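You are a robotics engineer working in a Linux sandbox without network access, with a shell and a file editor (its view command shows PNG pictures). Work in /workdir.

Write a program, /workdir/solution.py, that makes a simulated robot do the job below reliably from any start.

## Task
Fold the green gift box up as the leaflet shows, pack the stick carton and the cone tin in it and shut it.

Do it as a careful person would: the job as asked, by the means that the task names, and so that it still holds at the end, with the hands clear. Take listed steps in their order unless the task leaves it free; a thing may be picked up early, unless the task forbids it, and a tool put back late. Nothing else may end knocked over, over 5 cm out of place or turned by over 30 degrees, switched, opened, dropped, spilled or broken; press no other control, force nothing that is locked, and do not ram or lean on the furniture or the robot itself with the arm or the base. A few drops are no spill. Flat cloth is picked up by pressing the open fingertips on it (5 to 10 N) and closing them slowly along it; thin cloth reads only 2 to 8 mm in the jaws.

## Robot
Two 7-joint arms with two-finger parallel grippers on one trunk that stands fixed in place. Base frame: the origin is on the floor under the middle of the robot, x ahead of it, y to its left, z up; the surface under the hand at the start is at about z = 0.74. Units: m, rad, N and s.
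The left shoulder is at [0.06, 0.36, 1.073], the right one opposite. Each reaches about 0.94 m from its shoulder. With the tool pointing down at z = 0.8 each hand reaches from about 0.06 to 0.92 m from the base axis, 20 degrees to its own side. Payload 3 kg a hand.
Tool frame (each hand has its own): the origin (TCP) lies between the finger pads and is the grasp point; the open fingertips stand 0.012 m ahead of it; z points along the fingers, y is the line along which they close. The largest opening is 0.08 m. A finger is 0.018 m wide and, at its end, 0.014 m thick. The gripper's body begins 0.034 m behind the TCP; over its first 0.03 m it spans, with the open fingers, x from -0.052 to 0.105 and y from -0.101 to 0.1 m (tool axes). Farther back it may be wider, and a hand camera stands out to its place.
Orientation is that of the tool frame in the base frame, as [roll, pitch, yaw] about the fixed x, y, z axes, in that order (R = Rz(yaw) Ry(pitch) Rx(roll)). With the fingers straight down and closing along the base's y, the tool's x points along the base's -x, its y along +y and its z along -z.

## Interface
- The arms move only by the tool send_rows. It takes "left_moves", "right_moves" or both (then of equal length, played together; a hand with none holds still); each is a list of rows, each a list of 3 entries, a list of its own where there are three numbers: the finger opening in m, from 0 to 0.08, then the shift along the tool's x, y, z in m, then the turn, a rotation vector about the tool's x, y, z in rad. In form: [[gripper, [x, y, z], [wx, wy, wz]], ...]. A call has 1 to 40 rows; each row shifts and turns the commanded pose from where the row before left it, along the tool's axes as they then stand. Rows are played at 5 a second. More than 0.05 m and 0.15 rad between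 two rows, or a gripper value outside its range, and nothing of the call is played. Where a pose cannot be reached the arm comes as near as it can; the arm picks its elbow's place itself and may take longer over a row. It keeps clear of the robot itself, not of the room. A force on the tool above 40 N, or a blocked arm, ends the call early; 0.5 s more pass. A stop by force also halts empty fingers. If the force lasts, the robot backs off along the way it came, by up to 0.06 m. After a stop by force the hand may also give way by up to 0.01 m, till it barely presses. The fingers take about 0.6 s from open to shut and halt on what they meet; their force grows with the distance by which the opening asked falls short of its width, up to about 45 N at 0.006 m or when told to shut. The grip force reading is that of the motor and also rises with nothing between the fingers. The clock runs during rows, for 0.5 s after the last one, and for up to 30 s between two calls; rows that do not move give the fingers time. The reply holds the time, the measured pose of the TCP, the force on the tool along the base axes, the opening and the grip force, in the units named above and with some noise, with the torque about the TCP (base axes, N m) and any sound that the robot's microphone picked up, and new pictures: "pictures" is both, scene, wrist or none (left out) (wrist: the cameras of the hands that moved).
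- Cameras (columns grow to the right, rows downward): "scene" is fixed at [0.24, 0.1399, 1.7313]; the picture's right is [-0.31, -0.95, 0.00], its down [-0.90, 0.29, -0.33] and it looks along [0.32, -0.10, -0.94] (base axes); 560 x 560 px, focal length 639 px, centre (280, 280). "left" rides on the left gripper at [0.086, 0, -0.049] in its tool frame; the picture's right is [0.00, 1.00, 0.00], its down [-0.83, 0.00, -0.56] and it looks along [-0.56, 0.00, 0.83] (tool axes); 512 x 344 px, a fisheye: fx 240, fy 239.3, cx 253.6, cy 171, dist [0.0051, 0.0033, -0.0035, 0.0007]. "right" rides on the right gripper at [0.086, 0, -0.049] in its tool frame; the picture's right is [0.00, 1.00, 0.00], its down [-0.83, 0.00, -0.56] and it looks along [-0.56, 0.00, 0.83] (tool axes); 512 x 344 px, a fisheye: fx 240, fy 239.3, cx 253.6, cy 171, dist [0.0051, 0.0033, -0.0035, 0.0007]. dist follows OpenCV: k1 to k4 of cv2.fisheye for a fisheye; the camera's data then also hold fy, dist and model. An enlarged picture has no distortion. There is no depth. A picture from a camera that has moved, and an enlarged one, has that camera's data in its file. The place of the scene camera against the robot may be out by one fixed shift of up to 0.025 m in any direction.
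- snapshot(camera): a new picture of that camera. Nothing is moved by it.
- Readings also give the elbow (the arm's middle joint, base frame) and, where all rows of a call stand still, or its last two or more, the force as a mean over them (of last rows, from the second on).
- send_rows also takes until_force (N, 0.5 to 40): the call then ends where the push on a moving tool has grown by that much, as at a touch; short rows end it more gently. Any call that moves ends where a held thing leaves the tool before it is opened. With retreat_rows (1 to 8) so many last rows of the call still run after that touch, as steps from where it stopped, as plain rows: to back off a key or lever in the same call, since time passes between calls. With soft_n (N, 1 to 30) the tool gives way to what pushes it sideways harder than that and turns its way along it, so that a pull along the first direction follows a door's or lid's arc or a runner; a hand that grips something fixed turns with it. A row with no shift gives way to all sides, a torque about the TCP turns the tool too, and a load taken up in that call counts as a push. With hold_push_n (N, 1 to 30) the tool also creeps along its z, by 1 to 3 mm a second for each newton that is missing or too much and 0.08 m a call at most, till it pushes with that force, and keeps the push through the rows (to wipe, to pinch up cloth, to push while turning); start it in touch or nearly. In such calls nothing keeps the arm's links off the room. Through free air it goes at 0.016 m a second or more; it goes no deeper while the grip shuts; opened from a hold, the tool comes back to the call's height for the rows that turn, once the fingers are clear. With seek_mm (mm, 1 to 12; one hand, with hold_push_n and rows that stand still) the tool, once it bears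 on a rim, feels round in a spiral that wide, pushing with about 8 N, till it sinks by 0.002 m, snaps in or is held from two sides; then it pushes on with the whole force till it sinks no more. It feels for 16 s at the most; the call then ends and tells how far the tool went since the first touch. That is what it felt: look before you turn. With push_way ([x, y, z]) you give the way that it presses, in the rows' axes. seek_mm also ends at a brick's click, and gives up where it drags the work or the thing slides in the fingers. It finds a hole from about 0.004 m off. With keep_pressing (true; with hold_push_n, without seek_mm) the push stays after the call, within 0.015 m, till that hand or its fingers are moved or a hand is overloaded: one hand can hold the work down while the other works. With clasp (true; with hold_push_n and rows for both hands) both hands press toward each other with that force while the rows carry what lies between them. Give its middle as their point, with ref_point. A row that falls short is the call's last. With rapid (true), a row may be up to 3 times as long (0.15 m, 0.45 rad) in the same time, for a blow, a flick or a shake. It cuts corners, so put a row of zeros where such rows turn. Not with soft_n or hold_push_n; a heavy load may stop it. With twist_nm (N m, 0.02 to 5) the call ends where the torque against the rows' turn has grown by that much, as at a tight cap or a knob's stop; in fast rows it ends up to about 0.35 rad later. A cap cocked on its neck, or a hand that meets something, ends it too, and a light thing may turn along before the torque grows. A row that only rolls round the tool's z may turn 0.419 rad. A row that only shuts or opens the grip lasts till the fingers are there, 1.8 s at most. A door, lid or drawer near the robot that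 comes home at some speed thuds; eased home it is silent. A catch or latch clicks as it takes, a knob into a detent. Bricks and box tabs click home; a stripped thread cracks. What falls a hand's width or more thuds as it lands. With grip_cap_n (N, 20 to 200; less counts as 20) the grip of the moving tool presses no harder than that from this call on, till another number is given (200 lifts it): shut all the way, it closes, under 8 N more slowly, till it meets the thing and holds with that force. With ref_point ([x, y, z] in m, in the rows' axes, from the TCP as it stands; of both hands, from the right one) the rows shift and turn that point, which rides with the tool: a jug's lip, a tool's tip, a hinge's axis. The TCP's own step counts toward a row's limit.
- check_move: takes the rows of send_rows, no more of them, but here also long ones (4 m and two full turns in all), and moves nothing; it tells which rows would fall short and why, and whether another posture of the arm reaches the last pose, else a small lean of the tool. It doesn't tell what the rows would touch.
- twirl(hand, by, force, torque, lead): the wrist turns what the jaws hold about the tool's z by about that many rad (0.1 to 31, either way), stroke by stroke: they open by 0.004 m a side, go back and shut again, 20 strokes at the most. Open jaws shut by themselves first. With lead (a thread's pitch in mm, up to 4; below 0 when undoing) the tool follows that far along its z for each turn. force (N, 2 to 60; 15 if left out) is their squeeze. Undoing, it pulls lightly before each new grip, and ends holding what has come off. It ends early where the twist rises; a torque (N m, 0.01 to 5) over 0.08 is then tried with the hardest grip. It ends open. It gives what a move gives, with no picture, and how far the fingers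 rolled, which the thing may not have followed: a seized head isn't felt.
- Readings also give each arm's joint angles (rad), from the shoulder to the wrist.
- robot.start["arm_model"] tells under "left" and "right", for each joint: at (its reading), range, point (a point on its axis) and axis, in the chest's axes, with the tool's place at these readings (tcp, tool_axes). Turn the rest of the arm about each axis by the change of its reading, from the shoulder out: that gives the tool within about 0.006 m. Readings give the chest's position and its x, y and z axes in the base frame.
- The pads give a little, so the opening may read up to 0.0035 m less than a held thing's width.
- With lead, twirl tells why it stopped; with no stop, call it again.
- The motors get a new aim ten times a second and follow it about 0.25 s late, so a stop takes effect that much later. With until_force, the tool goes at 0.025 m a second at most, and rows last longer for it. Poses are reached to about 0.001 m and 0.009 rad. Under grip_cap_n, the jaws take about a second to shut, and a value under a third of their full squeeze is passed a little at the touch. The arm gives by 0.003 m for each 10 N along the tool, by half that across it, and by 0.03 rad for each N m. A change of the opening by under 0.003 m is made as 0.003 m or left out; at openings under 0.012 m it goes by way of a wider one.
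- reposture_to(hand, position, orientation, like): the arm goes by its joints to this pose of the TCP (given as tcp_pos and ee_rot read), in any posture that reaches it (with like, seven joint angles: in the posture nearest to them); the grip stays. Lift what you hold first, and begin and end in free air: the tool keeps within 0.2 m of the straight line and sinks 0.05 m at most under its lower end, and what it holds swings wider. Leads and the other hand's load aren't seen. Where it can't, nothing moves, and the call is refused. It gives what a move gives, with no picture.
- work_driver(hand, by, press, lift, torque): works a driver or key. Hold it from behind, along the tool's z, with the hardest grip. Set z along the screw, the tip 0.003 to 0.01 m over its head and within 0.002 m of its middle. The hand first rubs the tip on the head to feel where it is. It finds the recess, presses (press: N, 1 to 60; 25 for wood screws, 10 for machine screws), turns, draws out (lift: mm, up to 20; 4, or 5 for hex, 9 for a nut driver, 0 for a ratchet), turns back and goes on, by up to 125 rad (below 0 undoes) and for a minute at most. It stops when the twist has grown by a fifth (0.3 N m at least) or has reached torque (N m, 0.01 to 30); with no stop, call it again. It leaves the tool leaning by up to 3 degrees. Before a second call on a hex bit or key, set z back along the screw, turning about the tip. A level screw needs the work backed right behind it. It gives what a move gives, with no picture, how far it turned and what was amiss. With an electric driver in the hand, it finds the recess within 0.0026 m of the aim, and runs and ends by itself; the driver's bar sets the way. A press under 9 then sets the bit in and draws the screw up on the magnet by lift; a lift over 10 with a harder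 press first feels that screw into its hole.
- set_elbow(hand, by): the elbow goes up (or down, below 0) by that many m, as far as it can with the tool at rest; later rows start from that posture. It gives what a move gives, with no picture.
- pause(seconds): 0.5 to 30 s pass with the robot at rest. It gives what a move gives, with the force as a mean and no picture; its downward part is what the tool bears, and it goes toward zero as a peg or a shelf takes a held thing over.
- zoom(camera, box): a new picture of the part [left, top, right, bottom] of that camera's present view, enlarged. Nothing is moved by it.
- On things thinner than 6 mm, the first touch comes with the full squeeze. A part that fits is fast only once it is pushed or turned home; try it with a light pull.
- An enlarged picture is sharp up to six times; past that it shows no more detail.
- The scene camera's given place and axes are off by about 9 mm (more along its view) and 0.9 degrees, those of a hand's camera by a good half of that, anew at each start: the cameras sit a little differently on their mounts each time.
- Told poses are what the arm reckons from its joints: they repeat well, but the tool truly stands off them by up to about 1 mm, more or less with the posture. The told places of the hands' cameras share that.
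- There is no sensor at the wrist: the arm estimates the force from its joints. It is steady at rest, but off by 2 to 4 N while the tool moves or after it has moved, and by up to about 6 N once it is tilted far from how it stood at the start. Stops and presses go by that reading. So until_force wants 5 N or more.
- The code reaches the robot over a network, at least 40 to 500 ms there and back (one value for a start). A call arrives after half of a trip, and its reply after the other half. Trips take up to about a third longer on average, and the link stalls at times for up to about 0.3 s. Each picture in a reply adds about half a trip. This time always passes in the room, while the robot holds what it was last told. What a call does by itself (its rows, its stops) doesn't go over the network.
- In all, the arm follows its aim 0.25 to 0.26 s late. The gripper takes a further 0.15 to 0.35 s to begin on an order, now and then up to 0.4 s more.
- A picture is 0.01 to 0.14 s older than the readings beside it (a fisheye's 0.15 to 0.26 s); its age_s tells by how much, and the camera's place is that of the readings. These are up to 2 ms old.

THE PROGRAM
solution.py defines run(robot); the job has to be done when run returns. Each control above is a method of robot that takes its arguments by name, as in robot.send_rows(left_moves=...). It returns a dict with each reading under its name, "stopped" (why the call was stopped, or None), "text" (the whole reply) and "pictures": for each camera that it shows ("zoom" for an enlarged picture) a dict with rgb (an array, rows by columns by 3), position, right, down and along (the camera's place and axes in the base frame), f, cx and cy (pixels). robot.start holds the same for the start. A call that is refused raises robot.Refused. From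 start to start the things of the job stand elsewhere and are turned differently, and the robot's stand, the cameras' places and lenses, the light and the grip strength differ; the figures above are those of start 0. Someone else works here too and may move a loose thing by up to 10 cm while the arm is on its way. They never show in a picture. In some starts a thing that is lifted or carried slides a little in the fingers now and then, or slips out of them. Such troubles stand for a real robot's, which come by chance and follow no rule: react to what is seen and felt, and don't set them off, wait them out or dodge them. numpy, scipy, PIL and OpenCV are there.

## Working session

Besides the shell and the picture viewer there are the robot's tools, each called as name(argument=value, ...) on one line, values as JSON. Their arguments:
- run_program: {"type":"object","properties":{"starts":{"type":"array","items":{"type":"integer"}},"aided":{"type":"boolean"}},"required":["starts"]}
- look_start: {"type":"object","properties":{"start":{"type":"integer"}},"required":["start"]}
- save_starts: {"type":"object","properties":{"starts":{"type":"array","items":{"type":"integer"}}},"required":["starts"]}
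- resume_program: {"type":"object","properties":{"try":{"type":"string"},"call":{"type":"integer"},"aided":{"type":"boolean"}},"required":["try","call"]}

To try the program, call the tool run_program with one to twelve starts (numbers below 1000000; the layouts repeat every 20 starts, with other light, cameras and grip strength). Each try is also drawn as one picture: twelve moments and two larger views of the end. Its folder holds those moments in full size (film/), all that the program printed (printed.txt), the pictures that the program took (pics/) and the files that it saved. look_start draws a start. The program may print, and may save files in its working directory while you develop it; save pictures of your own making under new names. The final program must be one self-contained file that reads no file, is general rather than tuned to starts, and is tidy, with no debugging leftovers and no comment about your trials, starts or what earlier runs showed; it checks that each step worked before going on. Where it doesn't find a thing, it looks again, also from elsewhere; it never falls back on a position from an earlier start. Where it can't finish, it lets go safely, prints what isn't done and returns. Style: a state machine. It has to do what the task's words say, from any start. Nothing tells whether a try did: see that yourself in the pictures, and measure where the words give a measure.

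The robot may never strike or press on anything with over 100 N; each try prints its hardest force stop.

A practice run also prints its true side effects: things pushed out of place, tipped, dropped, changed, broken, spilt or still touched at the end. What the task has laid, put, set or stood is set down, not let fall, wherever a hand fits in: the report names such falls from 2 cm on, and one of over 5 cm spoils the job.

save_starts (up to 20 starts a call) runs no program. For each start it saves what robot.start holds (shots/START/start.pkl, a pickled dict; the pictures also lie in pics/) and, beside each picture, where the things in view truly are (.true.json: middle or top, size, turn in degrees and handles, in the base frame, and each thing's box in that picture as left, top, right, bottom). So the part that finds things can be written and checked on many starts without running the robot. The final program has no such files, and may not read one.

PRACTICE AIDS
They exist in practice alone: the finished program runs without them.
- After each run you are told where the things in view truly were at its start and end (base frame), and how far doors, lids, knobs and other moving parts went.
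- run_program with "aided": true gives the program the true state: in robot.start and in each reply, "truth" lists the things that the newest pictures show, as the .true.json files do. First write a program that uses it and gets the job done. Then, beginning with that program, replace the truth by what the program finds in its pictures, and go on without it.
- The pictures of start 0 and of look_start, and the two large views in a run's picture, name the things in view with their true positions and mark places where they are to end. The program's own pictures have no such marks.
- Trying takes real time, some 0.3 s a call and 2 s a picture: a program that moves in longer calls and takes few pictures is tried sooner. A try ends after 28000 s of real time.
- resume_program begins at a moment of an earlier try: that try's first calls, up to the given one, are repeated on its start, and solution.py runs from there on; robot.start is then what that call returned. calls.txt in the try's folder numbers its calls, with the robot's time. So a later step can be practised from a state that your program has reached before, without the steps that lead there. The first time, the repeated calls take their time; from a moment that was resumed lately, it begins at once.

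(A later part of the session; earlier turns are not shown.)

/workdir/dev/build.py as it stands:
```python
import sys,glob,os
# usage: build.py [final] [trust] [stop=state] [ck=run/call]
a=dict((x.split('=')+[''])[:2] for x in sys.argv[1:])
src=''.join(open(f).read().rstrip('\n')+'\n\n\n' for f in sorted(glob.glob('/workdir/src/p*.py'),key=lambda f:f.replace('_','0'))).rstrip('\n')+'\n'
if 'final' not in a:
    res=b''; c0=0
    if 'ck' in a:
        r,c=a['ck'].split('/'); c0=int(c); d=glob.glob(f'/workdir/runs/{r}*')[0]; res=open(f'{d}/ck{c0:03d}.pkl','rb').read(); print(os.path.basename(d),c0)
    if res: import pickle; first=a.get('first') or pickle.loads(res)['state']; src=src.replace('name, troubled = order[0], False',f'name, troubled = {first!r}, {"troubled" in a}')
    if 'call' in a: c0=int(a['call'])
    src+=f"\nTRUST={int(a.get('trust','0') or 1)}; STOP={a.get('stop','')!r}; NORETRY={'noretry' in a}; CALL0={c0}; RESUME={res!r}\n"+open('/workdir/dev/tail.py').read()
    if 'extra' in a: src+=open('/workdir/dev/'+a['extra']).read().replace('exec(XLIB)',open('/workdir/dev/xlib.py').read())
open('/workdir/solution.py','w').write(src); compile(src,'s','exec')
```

View /workdir/tmp/sheet.png

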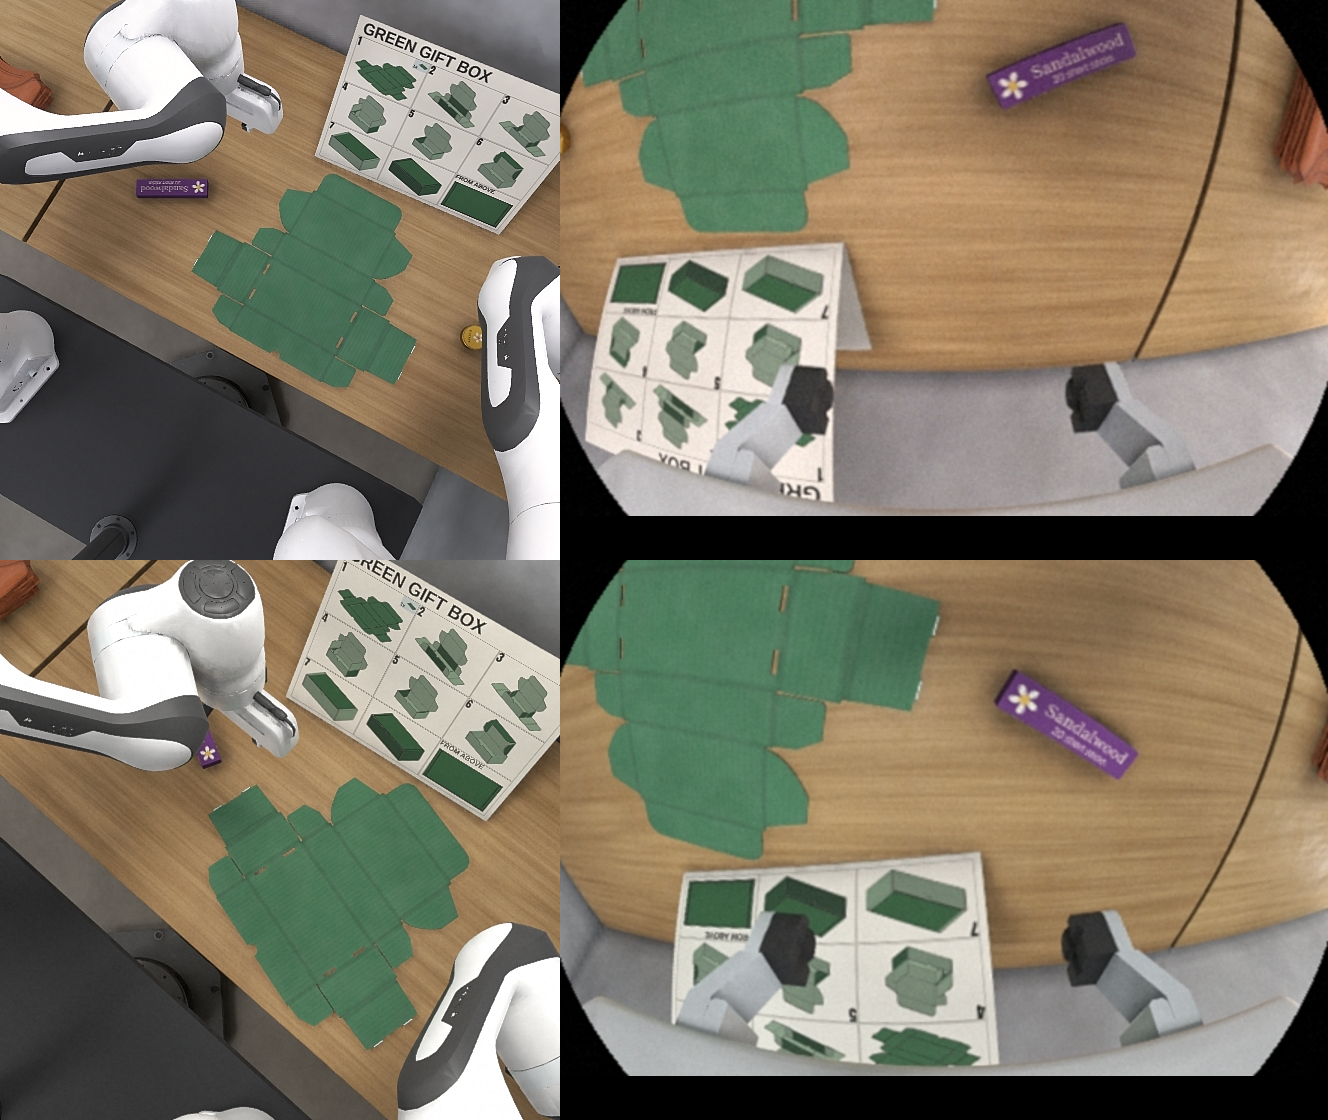

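```bash
cd /workdir && wc -l src/* dev/tail.py dev/build.py && cat src/p6_steps.py
```

```text
  213 src/p1_geom.py
  262 src/p2_vision.py
  132 src/p2b_things.py
  144 src/p3_arms.py
  186 src/p4_poses.py
  268 src/p5_job.py
  522 src/p6_steps.py
   97 dev/tail.py
   13 dev/build.py
 1837 total
# ---------------------------------------------------------------- the steps

def front_edge_arc(box, hinge, table):
    """Poses in which the left fingers bear on the front wall's edge while it swings up."""
    def pose(angle, squeeze, depth=0.0, lean=0.0):
        c, sn = cs(angle)
        edge = vec(hinge, table + 1.5) + (60.2 - squeeze) * vec(-c, sn) - 1.5 * vec(sn, c)
        return front_pose(box, *(edge + depth * cs(min(lean, 90 - angle))[::-1] * (1, -1)), lean)
    return pose


class Job(Bench):
    """The states. Each begins and ends with the hands free and checks its result."""

    def check(self, state, least):
        """Makes sure that the folds of a state stand at least at an angle."""
        self.look(*NAME, scan=STATES[state].folds)
        for name in STATES[state].folds:
            self.require(name, least)

    def draw_near(self):
        """Brings a box that has been pushed away back within the hands' reach."""
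        if not self.stands_at(self.second_place(), 35):
            self.release_front(LEFT, self.hold_front(LEFT))
            self.overlook(*NAME)
            self.look(*NAME)

    def survey(self):
        """Finds the card, the items and the table, and measures how the hands' cameras sit."""
        arms, aside = self.arms, vec(*((0, 0, 0), (40, -30, 30), (-30, 30, 60))[self.tries["survey"] % 3 - 1])
        arms.move(both(lambda s: survey_pose(s, 400, -s * 210, 290, fwd=-15).moved(aside)))
        views = arms.views(*NAME)
        card = search_card(views, {"x": 520, "y": 0, "yaw": 0}, 350, 180)
        card = fit_card(views, card, {"x": 30, "y": 30, "yaw": 10})
        x, y, _ = frame_of(card).world(0, 60, 0).clip((420, -150, 0), (580, 80, 0))
        for ahead, apart, outward, fwd, side in ((30, 190, 165, 12, 8), (0, 170, 90, 0, -10), (-50, 170, 0, -10, 5)):
            arms.move(both(lambda s: survey_pose(s, x + ahead, y - s * apart, 190, outward, fwd, side).moved(aside / 2)))
            views += arms.views(*NAME)
        self.card = calibrate(views, card)
        if min(agreement([view], fit_card([view], self.card, {"x": 3, "y": 3, "yaw": 1}, (5, 3))) for view in views) < 0.6:
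            raise Trouble("the flat card was not seen clearly")
        self.desk = map_desk(views, self.card)
        for s in NAME:
            arms.correct(s, vec(self.card[s, 6], self.card[s, 7], 0))
        self.note_items(views)

    def needed_room(self):
        """The part of the table that the card and the fingers will still sweep."""
        flat = "front" not in self.card
        first, second = self.first_place() if flat else self.box, self.second_place()
        busy = footprint(second, (-370, -70), (370, 70)) | footprint(second, (-250, -200), (250, 100))
        for t in np.linspace(0, 1, 5):
            busy |= footprint(Frame(*(first.o + t * (second.o - first.o))[:2], -90), (-245, -125), (245, 70))
        if flat:
            path, sense = next_slide(self.box, first, self.desk)
            if sense < 0:
                path += next_slide(path[-1], first, self.desk)[0]
            for frame in path[::3] + [first]:
                busy |= grown(under_card(frame) | footprint(frame, (-195, 110), (195, 145)), 12)
        return busy

    def clear_room(self):
        """Puts aside the items that lie in the way; tells whether there were any."""
        for item in (CARTON, TIN):
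            if item not in self.items:
                self.search_item(item)
        busy = self.needed_room()
        in_way = [item for item, frame in self.items.items() if (busy & under_item(item, frame)).any()]
        for item in in_way:
            self.park(item, busy)
        return bool(in_way)

    def make_room(self):
        """Looks where the items lie now, and puts them aside if need be."""
        self.note_items(self.look(*NAME))
        if self.clear_room():
            self.look(*NAME)

    def align(self):
        """Slides the flat card, by the notches beside its wings, to where both hands can work on it."""
        arms, goal = self.arms, self.first_place()
        self.clear_room()
        path, sense = next_slide(self.box, goal, self.desk)
        swing = wrap(path[-1].yaw - path[0].yaw)

        def strain(s, camera):
            turned = outward_turn(s, path[0].hand((0, 0, 0), camera))
            return max(abs(turned - 65), abs(turned + s * swing - 65))

        camera = {s: min((-90, 90), key=lambda c: strain(s, c)) for s in NAME}

        def notch(frame, out, z):
            return lambda s: notch_pose(frame, s, sense * s, camera[s], out, z[s] if isinstance(z, dict) else z)

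        arms.move(both(notch(path[0], 33, 150)), both(notch(path[0], 33, 90)))
        self.note_items(self.look(*NAME))
        box = self.box
        if not self.stands_at(path[0], 15):
            raise Trouble("the card was moved")
        path = slide_path(box, path[-1], self.desk)
        arms.move(both(notch(box, 33, 12)))
        table = self.touch_table(lambda s, z: notch(box, 33, z)(s), NAME)
        z = {s: table[s] + 0.7 for s in NAME}
        arms.work(both(notch(box, 33, z)), both(notch(box, 0, z), step=8),
                  *(both(notch(frame, 0, z), step=11) for frame in path[1:]), rest(),
                  both(notch(path[-1], 13, 2.5), 2), both(notch(path[-1], 30, 130)))
        self.card.update(x=path[-1].o[0], y=path[-1].o[1], yaw=path[-1].yaw)
        self.note_items(self.look(*NAME))
        self.overlook(*NAME)
        off = abs(goal.local(self.box.o))
        if off[0] > 15 or off[1] > 10 or abs(wrap(self.box.yaw - goal.yaw)) > 4:
            return "align"

    def feel_front_edge(self, table):
        """Pushes the left fingers against the front wall's edge; gives how far back it truly lies."""
        arms, box = self.arms, self.box
        arms.work(to(LEFT, front_pose(box, -120.7, table + 0.4)))
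        for push in (3, 6):
            arms.work(to(LEFT, front_pose(box, push - 116.7, table), step=1.2), rest())
            resisted = -arms.lag(LEFT) @ box.R[:, 1]
            if resisted > 1.5:
                return push - resisted
        raise Trouble("the front edge was not felt")

    def reach_front(self, y, lean):
        """Pins the card with the right hand and brings the left one to the table before it."""
        arms, box = self.arms, self.box
        if outward_turn(RIGHT, arms.aim[RIGHT]) < 150:
            arms.move({RIGHT: box.hand((140, y + 30, 150), 10, gap=70), LEFT: front_pose(box, -140, 130)})
        arms.move({RIGHT: pin_pose(box, y, lean).raised(65), LEFT: front_pose(box, -140, 80)})
        self.look(*NAME)
        if not self.stands_at(box, 15):
            raise Trouble("the card was moved")
        self.pin(RIGHT, pin_pose(self.box, y, lean), 11, -4)
        self.expect({"back": self.card.get("back", 0) + self.card.pop("pitch", 0)}, 3)
        self.slack.pop("pitch", None)
        arms.move(to(LEFT, front_pose(self.box, -135, 50)))
        self.look(LEFT)
        box = self.box
        arms.move(to(LEFT, front_pose(box, -123, 14)))
        return self.touch_table(lambda s, z: front_pose(box, -122, z), [LEFT])[LEFT] - 0.1

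    def crease(self):
        """Creases the back hinge by tipping the base up, so that the lid's end will stand off the table."""
        arms = self.arms
        if self.card.get("pitch", 0) > 9:
            return "front wall"
        if not self.stands_at(self.first_place(), 24):
            return "align"
        self.make_room()
        table = self.reach_front(70, 25)
        box, hinge = self.box, vec(56.5 + self.feel_front_edge(table), table + 1.5)

        def pose(angle, squeeze):
            wall = cs(angle + ramp(angle, (0, 22, 30), (0, 9, 10)))
            edge = hinge + (113 * cs(angle) + (60.2 - squeeze) * wall) * (-1, 1) - 1.5 * wall[::-1]
            return front_pose(box, *edge, ramp(angle, (12, 45), (0, 20)))

        angles = (0, 0.3, 0.8, 1.5, 2.5, 4, 6, 8, 10, 12.5, 15, 17.5, 20, 22.5, 25, 28, 31, 34, 37, 40, 44, 48, 52)
        arms.work(*through(LEFT, (pose(a, ramp(a, (0, 8), (3, 4.3))) for a in angles)), rest(6),
                  *through(LEFT, (pose(44, 2), pose(36, 0), pose(28, -6), front_pose(box, -135, 90, 10))))
        self.unpin(RIGHT, pin_pose(box, 70, 25), 60)
        self.expect({"pitch": 16}, 3)
        self.expect({"back": 0, "front": 0}, 2)
        self.check("crease", 9)

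    def front(self):
        """Raises the front wall, in two pushes, and overbends it till it stays upright."""
        arms = self.arms
        table = self.reach_front(14, 26)
        box, hinge = self.box, -56.5
        if self.card["front"] < 8:
            hinge += self.feel_front_edge(table)
            arc = front_edge_arc(box, hinge, table)
            angles = (0, 1, 2.5, 4.5, 7, 10, 13, 16, 20, 24, 28, 32, 36, 39)
            arms.work(*through(LEFT, (arc(a, ramp(a, (0, 15), (3.5, 5)), 0, ramp(a, (7, 39), (0, 12))) for a in angles)),
                      rest(5), *through(LEFT, (arc(30, 3, 0, 9), arc(18, 0, 0, 4), arc(12, -4, 0, 4))))
        arms.work(to(LEFT, front_pose(box, -130, 20, 4)))
        self.unpin(RIGHT, pin_pose(box, 14), 12)
        self.pin(RIGHT, pin_pose(box, 32), 8, -1.5)
        arc = front_edge_arc(box, hinge, table)

        def pose(a):
            return arc(a, ramp(a, (11, 20, 45, 70), (1.5, 3, 3, 0)), ramp(a, (35, 70), (8, 12)),
                       ramp(a, (12, 50, 90, 145, 159), (0, 24, 32, 32, 30)))

        angles = (13, 16, 20, 25, 30, 36, 43, 51, 60, 70, 81, 92, 103, 113, 122, 129, 135, 140, 144, 148, 152, 156, 159)
        arms.work(*through(LEFT, (front_pose(box, -122, table + 4, 2), arc(11, -3, 8), arc(11, 0, 8))),
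                  to(LEFT, pose(11), 2), *through(LEFT, map(pose, angles)))
        arms.wait(20)
        arms.work(*through(LEFT, map(pose, (148, 135, 120, 105, 90, 78))),
                  *through(LEFT, (front_pose(box, -95, 55, 22), front_pose(box, -110, 130, 10))))
        self.expect({"front": 91, "left front ear": -33, "right front ear": -33}, 5)
        self.look(*NAME, scan=STATES["front wall"].folds)
        self.unpin(RIGHT, pin_pose(box, 32), 110)
        self.expect({"pitch": self.card["back"], "back": 0}, 3)
        self.require("front", 85)

    def back(self):
        """Raises the back wall by the lid's end and overbends it till it stays upright."""
        arms, box = self.arms, self.box

        def pin_at():
            return self.box.hand((-203, 0, 3), 180, gap=72)

        arms.move({RIGHT: rear_pose(box, 200, 240 if self.card["back"] > 30 else 170), LEFT: pin_at().raised(150)})
        arms.reposture(LEFT, pin_at().raised(130))
        arms.move({RIGHT: rear_pose(box, 286, 110), LEFT: pin_at().raised(70)})
        self.look(*NAME)
        if not self.stands_at(box, 15):
            raise Trouble("the card was moved")
        pinned = pin_at()
        arms.move(to(LEFT, pinned.raised(45)))
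        self.pin(LEFT, pinned, 8, 1.5)
        self.expect({"back": self.card["back"] + self.card.pop("pitch", 0)}, 3)
        self.slack.pop("pitch", None)
        self.look(*NAME)
        box = self.box

        def behind(angle, radius, lean):
            lid = cs(angle + ramp(radius, (61, 130, 200), (0, 6, 9.5)))
            spot = (56.5, 1.5) + min(radius, 61.2) * cs(angle) + max(radius - 61.2, 0) * lid + 1.5 * lid[::-1] * (1, -1)
            return rear_pose(box, *spot, lean)

        def at_end(angle):
            lean, flap = ramp(angle, (16, 24, 50, 70), (0, 8, 28, 42)), angle + ramp(angle, (18, 45), (0, 9))
            end = (56.5, 1.5) + 61.2 * cs(angle) + 163.9 * cs(flap) + 1.5 * cs(flap)[::-1] * (1, -1)
            return rear_pose(box, *(end - ramp(angle, (25, 55), (24, 15)) * cs(min(lean, 90 - flap))[::-1]), lean)

        arms.move(to(RIGHT, rear_pose(box, 286, 70)), to(RIGHT, rear_pose(box, 284, 40)))
        arms.work(to(RIGHT, at_end(16), 3), *through(RIGHT, map(at_end, range(19, 65, 3))),
                  *through(RIGHT, (behind(a, 210, ramp(a, (64, 72), (38, 42))) for a in range(68, 105, 4))),
                  *through(RIGHT, (behind(104 + (210 - r) / 40, r, 42) for r in range(195, 40, -15))), rest(),
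                  *through(RIGHT, (behind(a, 48, ramp(a, (114, 134), (40, 36)))
                                   for a in (114, 121, 128, 134, 139, 142, 145, 148, 151, 154, 156))))
        arms.wait(15)
        arms.work(*through(RIGHT, (behind(140, 48, 36), behind(120, 48, 38), behind(100, 48, 43),
                                   rear_pose(box, 110, 50, 45), rear_pose(box, 170, 60, 30))))
        self.unpin(LEFT, pinned, 90)
        arms.move({RIGHT: box.hand((210, 190, 130), 45, -10, 10, 80), LEFT: overlook_pose(box, LEFT)},
                  to(RIGHT, box.hand((260, 110, 150), 0, -6, 15)))
        self.overlook(*NAME)
        self.expect({"back": 85, "lid": 0, "left back ear": -8, "right back ear": -8}, 4)
        self.check("back wall", 70)

    def ears(self, s):
        """Folds both ears on one side in while the other hand holds the box."""
        arms = self.arms
        self.make_room()
        held = self.hold_front(-s)
        self.look(s)
        for wall in ("back", "front"):
            name, box, angle = f"{NAME[s]} {wall} ear", self.box, min(self.card[wall] + 2, 90)
            if self.card[name] > 60:
                continue

            def pose(a):
                return ear_pose(box, s, wall, angle, a)

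            if wall == "back":
                arms.move(to(s, box.hand((s * 260, 110, 130), -90 + s * 90, -6, s * 20, 80)))
            first = 1.3 * min(self.card[name], 0) - 9
            arms.move(*through(s, (pose(first - 7).drawn_back(110), pose(first - 2).drawn_back(30), pose(first))))
            last, stays = ((130, 135, 138), 72) if wall == "back" else ((131, 139, 146, 150, 152), 82)
            angles = (*np.arange(first + 12, 24, 8), 28, 40, 53, 67, 82, 96, 110, 121, *last)
            arms.work(*through(s, map(pose, angles)), rest(14),
                      *through(s, map(pose, (130, 112, 94, 75, 55, 40))), to(s, pose(40).drawn_back(100)))
            self.expect({name: stays}, 4)
        self.overlook(s)
        self.release_front(-s, held)
        self.overlook(-s)
        self.check(f"{NAME[s]} ears", 50)

    def raise_side(self, s, held):
        """Tips the box by its lid to get the fingers under a side flap, and stands that flap upright."""
        arms, box = self.arms, self.box

        def holder(radius, roll=0.0):
            return {-s: tuck_grip_pose(held, -s, 90, radius, 0, roll)}

        arms.move(to(s, side_pose(box, s, 260, 100, 20)))
        arms.work(to(s, side_pose(box, s, 250, 30, 30)) | holder(203, 8.5), to(s, side_pose(box, s, 230, 18, 30), 2),
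                  to(s, raising_pose(box, s, 0, 8.5), 3), rest(3),
                  *(to(s, raising_pose(box, s, 24 * t, 8.5 * (1 - t))) | holder(203, 8.5 * (1 - t))
                    for t in np.linspace(0.1, 1, 10)), holder(199.5) | rest(2), rest(),
                  *through(s, (raising_pose(box, s, a) for a in (27, 30, 34, 39, 44, 50, 56, 61, 66, 71, 76, 81, 86, 89))),
                  rest(3), *through(s, (folding_pose(box, s, *FOLD_OVER[0], gap) for gap in range(8, 65, 8))), rest(4))

    def fold_side(self, s):
        """Folds an upright side flap in over the ears with the back of one finger."""
        self.arms.work(*through(s, (folding_pose(self.box, s, *spot) for spot in FOLD_OVER[1:]), step=6), rest(2))

    def gather_side(self, s):
        """Takes a side flap that has sprung half open between the fingers again."""
        box, outer = self.box, self.card[f"{NAME[s]} outer"]
        poses = [gathering_pose(box, s, a, ramp(a, (40, 89), (46, 32)), 76) for a in np.linspace(outer - 12, 89, 10)]
        self.arms.move(to(s, poses[0].drawn_back(110)), to(s, poses[0].drawn_back(40)))
        self.arms.work(to(s, poses[0], step=15), *through(s, poses[1:]), grip(s, 46), rest(3),
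                       *through(s, (gathering_pose(box, s, 89, lean, 46) for lean in (32, 24, 16, 8, 0))),
                       to(s, box.hand((s * 90, -8, 24), gap=46), step=5))

    def lock_side(self, s):
        """Pinches the two walls together and presses their top with the palm; tells whether the tabs clicked."""
        arms, box = self.arms, self.box

        def astride(x, z, gap, rows=1):
            return to(s, box.hand((s * x, -8, z), gap=gap), rows)

        arms.work(astride(100, 24, 35), rest(2), astride(101, 24, 20), rest(3), astride(103, 24, 0), rest(4))
        clicked = False
        if 6.5 < arms.width(s) < 12:
            arms.work(astride(104, 24, 13), rest(3), astride(104, 14, 13, 5), rest(2))
            for depth in (15, 14, 13):
                if "click" in arms.heard:
                    break
                arms.work(astride(104, depth, 0), rest(3), astride(104, depth, 13), rest(3), astride(104, 12, 13, 2), rest(2))
            clicked = "click" in arms.heard
            arms.work(astride(104, 10, 13, 3), rest(2))
            clicked |= "click" in arms.heard
        arms.work(astride(104, 20, 50), rest(3), astride(104, 130, 50))
        return clicked

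    def side(self, s):
        """Raises a side flap, folds it in over the ears and presses it till its tabs click home."""
        name = NAME[s]
        self.make_room()
        self.draw_near()
        held = self.hold_tuck(-s)
        self.look(s)
        if self.card.get(f"{name} outer", 0) < 25:
            self.raise_side(s, held)
            self.fold_side(s)
        else:
            self.gather_side(s)
        locked = self.lock_side(s)
        self.overlook(s)
        self.release_tuck(-s, held)
        self.overlook(-s)
        if not locked:
            raise Trouble(f"the {name} side did not lock")
        self.expect({f"{name} outer": 89.5, f"{name} top": 88.5, f"{name} inner": 91, f"{name} front ear": 89.5,
                     f"{name} back ear": 89.5, "front": 89, "back": 89.5, "lid": 0}, 1.0)
        self.look(*NAME)

    def pack_tin(self):
        """Sets the tin down in a front corner, out of the carton's way."""
        arms = self.arms
        corner = -self.hand_for(CARTON) if CARTON in self.items else RIGHT
        s = self.pick(TIN)
        box = self.box
        spot = box.hand((corner * 42, -19, 14.5), side=-corner * 7, gap=0)
        arms.move(to(s, arms.aim[s].raised(100)), to(s, box.hand((s * 270, -40, 120))),
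                  to(s, box.hand((corner * 42, -40, 115))), to(s, spot.raised(80)), to(s, spot.raised(15)),
                  to(s, spot, 4), rest())
        self.put(60, spot.raised(115))
        self.overlook(s)
        self.look(*NAME)
        if CARTON not in self.items:
            return "inspection"

    def pack_carton(self):
        """Rests the carton's far end on the base and lets the other end down."""
        arms = self.arms
        s = self.pick(CARTON, 60)
        box = self.box
        spot = carton_pose(box, s, 0)
        above = spot.moved(box.R @ (0, -20, 110))
        arms.move(to(s, arms.aim[s].raised(140)), to(s, box.tool((s * 200, -60, 200), attitude(90 - s * 90, 10))),
                  to(s, above), to(s, spot.raised(30)), to(s, spot, 6), rest())
        self.put(44, above)
        self.overlook(s)
        self.look(*NAME)

    def inspect(self):
        """Looks into the box: both items must lie in it, clear of where the lid's flaps come down."""
        arms, views = self.arms, []
        for s in NAME:
            arms.move(to(s, self.box.hand((s * 150, -40, 240), -90 + s * 90, gap=80)),
                      to(s, self.box.hand((-s * 50, -30, 240), -90 + s * 90, side=-s * 10)))
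            views += self.look(s)
            inside = footprint(self.box, (-105, -58), (105, 58))
            seen = {item: best_sighting(views, self.card, item, inside, CARD) for item in (TIN, CARTON)}
            arms.move(to(s, self.box.hand((s * 150, -40, 240), -90 + s * 90)))
            self.overlook(s)
            if all(sighting and sighting.whole for sighting in seen.values()):
                break
        for item, state in ((TIN, "tin"), (CARTON, "carton")):
            if not seen[item]:
                return state
            self.items.pop(item, None)
        if self.tries["inspection"] < 5 and any(self.straighten(item, seen[item].frame) for item in seen):
            return "inspection"

    def straighten(self, item, lying):
        """Drags an item by its top if it lies too near the front or a side; tells whether it did."""
        box, way = self.box, cs(wrap(lying.yaw - self.box.yaw, 180))
        middle = box.local(lying.o)[:2]
        half = abs(way) * (item.length - item.width) / 2 + item.width / 2
        if item is CARTON:
            half = (abs(way) * item.length + abs(way[::-1]) * item.width) / 2
        if abs(middle[0]) + half[0] < 87 and middle[1] - half[1] > -49:
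            return False
        shift = middle.clip(half - (80, 43), (80, 55) - half) - middle
        s = LEFT if middle[0] < 0 else RIGHT
        spot = middle + s * way * (item.length - item.width) / 3
        self.arms.move(to(s, box.hand((s * 200, -40, 150), gap=0)), to(s, dragging_pose(box, s, spot, 120)),
                       to(s, dragging_pose(box, s, spot, 28)))
        self.arms.work(to(s, dragging_pose(box, s, spot, 19.5), 4), rest(),
                       to(s, dragging_pose(box, s, spot + shift, 19.5), step=3), rest(),
                       to(s, dragging_pose(box, s, spot + shift, 25), 2), to(s, dragging_pose(box, s, spot, 120)))
        self.overlook(s)
        return True

    def wing(self, s):
        """Overbends a wing of the lid, so that it will pass inside the side wall."""
        arms, name = self.arms, f"{NAME[s]} wing"
        self.draw_near()
        held = self.hold_tuck(-s)
        self.look(s)
        box = self.box

        def pose(a):
            return wing_pose(box, s, a)

        arms.move(to(s, box.hand((s * 260, 60, 190), -90 + s * 70, gap=0)),
                  *through(s, (pose(-35).drawn_back(90), pose(-30).drawn_back(30), pose(-25))))
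        arms.work(*through(s, map(pose, (-5, 3, 10, 18, 28, 40, 53, 67, 82, 96, 110, 121, 130, 137, 144, 151, 158, 165))))
        arms.wait(6)
        arms.work(*through(s, map(pose, (145, 125, 105, 85, 65, 45))), to(s, pose(45).drawn_back(100)))
        self.overlook(s)
        self.release_tuck(-s, held)
        self.overlook(-s)
        self.expect({name: 96}, 4)
        self.check(name, 85)

    def tuck(self):
        """Creases the tuck flap while the left hand holds the side wall."""
        self.draw_near()
        arms, box, first = self.arms, self.box, self.card.get("tuck", 0)
        wall = box.hand((-105.2, -28, 46), fwd=25)
        clear = wall.raised(20).drawn_back(90)
        arms.move({LEFT: box.hand((-190, -55, 180), -100, 12, gap=50), RIGHT: box.hand((220, 30, 270), 0, 0, 20, 60)},
                  to(LEFT, clear), to(LEFT, wall.drawn_back(35)), to(LEFT, wall, step=20))
        self.pinch(LEFT, 9.5)
        arms.work(to(LEFT, wall.raised(-2), 2), rest())
        arms.move(*through(RIGHT, (box.hand((200, 56, 280), 180, 0, 35), crease_pose(box, first).drawn_back(70))),
                  to(RIGHT, crease_pose(box, first), step=25))
        self.pinch(RIGHT, CARD)
        angles = [a for a in (3, 7, 12, 18, 24, 31, 38, 45, 51, 57, 63, 68, 73, 78) if a > first]
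        arms.work(to(RIGHT, crease_pose(box, first, down=2), 2),
                  *through(RIGHT, (crease_pose(box, a, down=2) for a in angles)))
        arms.wait(4)
        arms.work(*through(RIGHT, (crease_pose(box, a, down=ramp(a, (52, 78), (0, 2))) for a in (72, 65, 58, 52, 46))),
                  rest(2), grip(RIGHT, 40), rest(2), to(RIGHT, crease_pose(box, 46).drawn_back(70)))
        arms.work(to(LEFT, wall, 2), grip(LEFT, 50), rest(2), to(LEFT, wall.drawn_back(35)), to(LEFT, clear))
        self.overlook(*NAME)
        self.expect({"tuck": 43}, 4)
        self.check("tuck flap", 28)

    def shut(self):
        """Bends the tuck flap under with one finger, leads it in behind the front wall and presses the lid home."""
        arms, box = self.arms, self.box

        def tucking(lid, tuck, lean=0.0, gap=60.0):
            return lid_pose(box, tucking_spot(lid, tuck, lean), lean, gap)

        arms.move(*through(RIGHT, (box.hand((200, 10, 260), -10, gap=60), tucking(0, 42).raised(50), tucking(0, 42).raised(5))))
        bends = ((0, 42), (0, 52), (0, 62), (1, 72), (4, 82), (8, 92), (13, 100), (19, 108), (25, 114), (31, 118))
        gap, radius = 36.6, 76.8
        arms.work(*through(RIGHT, (tucking(*bend) for bend in bends), step=6), rest(2),
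                  *through(RIGHT, (tucking(31, 118, gap=g) for g in (52, 45, gap))), rest(4),
                  *through(RIGHT, (tucking(a, 118, a - 31, gap) for a in (35, 40, 45, 50, 54, 58, 61, 64, 66)), step=6), rest(3))
        arms.work(*through(RIGHT, (pressing_pose(box, max(66.5, 66 + i), radius, 30 - 5 * i, gap + 4 * i) for i in range(7))),
                  rest(2), *through(RIGHT, (pressing_pose(box, a, radius, 0, gap + 24) for a in (74, 77, 80, 83, 86, 88, 90, 91, 92))))
        arms.wait(3)
        arms.work(*through(RIGHT, (pressing_pose(box, a, radius, 0, gap + 24) for a in (88, 84, 80, 70))),
                  to(RIGHT, pressing_pose(box, 70, radius, 0, gap + 24).raised(120)))
        self.overlook(RIGHT)
        self.expect({"lid": 90, "tuck": 90}, 1.5)
        self.check("lid", 86)


State = namedtuple("State", "action folds tries retry", defaults=({}, 3, None))
EAR_RANGE = (-40, 100)
STATES = {
    "survey": State(Job.survey),
    "align": State(Job.align, tries=9),
    "crease": State(Job.crease, {"pitch": (0, 30)}, 5),
    "front wall": State(Job.front, {"front": (0, 105)}, 4),
    "back wall": State(Job.back, {"back": (0, 100)}, 4),
    "right ears": State(lambda job: job.ears(RIGHT), {"right back ear": EAR_RANGE, "right front ear": EAR_RANGE}),
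    "left ears": State(lambda job: job.ears(LEFT), {"left back ear": EAR_RANGE, "left front ear": EAR_RANGE}),
    "left side": State(lambda job: job.side(LEFT), {"left outer": (0, 90)}, 5),
    "right side": State(lambda job: job.side(RIGHT), {"right outer": (0, 90)}, 5),
    "tin": State(Job.pack_tin, tries=5, retry="inspection"),
    "carton": State(Job.pack_carton, tries=5, retry="inspection"),
    "inspection": State(Job.inspect, tries=12),
    "right wing": State(lambda job: job.wing(RIGHT), {"right wing": (0, 120)}),
    "left wing": State(lambda job: job.wing(LEFT), {"left wing": (0, 120)}),
    "tuck flap": State(Job.tuck, {"tuck": (0, 80)}),
    "lid": State(Job.shut, {"lid": (0, 92)}),
}


def run(robot):
    """Goes through the states in order, unless one names another; after trouble it tries again."""
    job, order = Job(robot), [*STATES, "done"]
    name, troubled = order[0], False
    while name != "done" and job.tries[name] < STATES[name].tries:
        state = STATES[name]
        job.tries[name] += 1
        try:
            if troubled:
                job.recover(state.folds)
            name, troubled = state.action(job) or order[order.index(name) + 1], False
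        except (Trouble, robot.Refused) as trouble:
            print(f"{name}: {trouble}")
            name, troubled = state.retry or name, True
    if name != "done":
        with suppress(Trouble, robot.Refused):
            job.let_go()
        print("Not done:", ", ".join(order[order.index(name):-1]))
```

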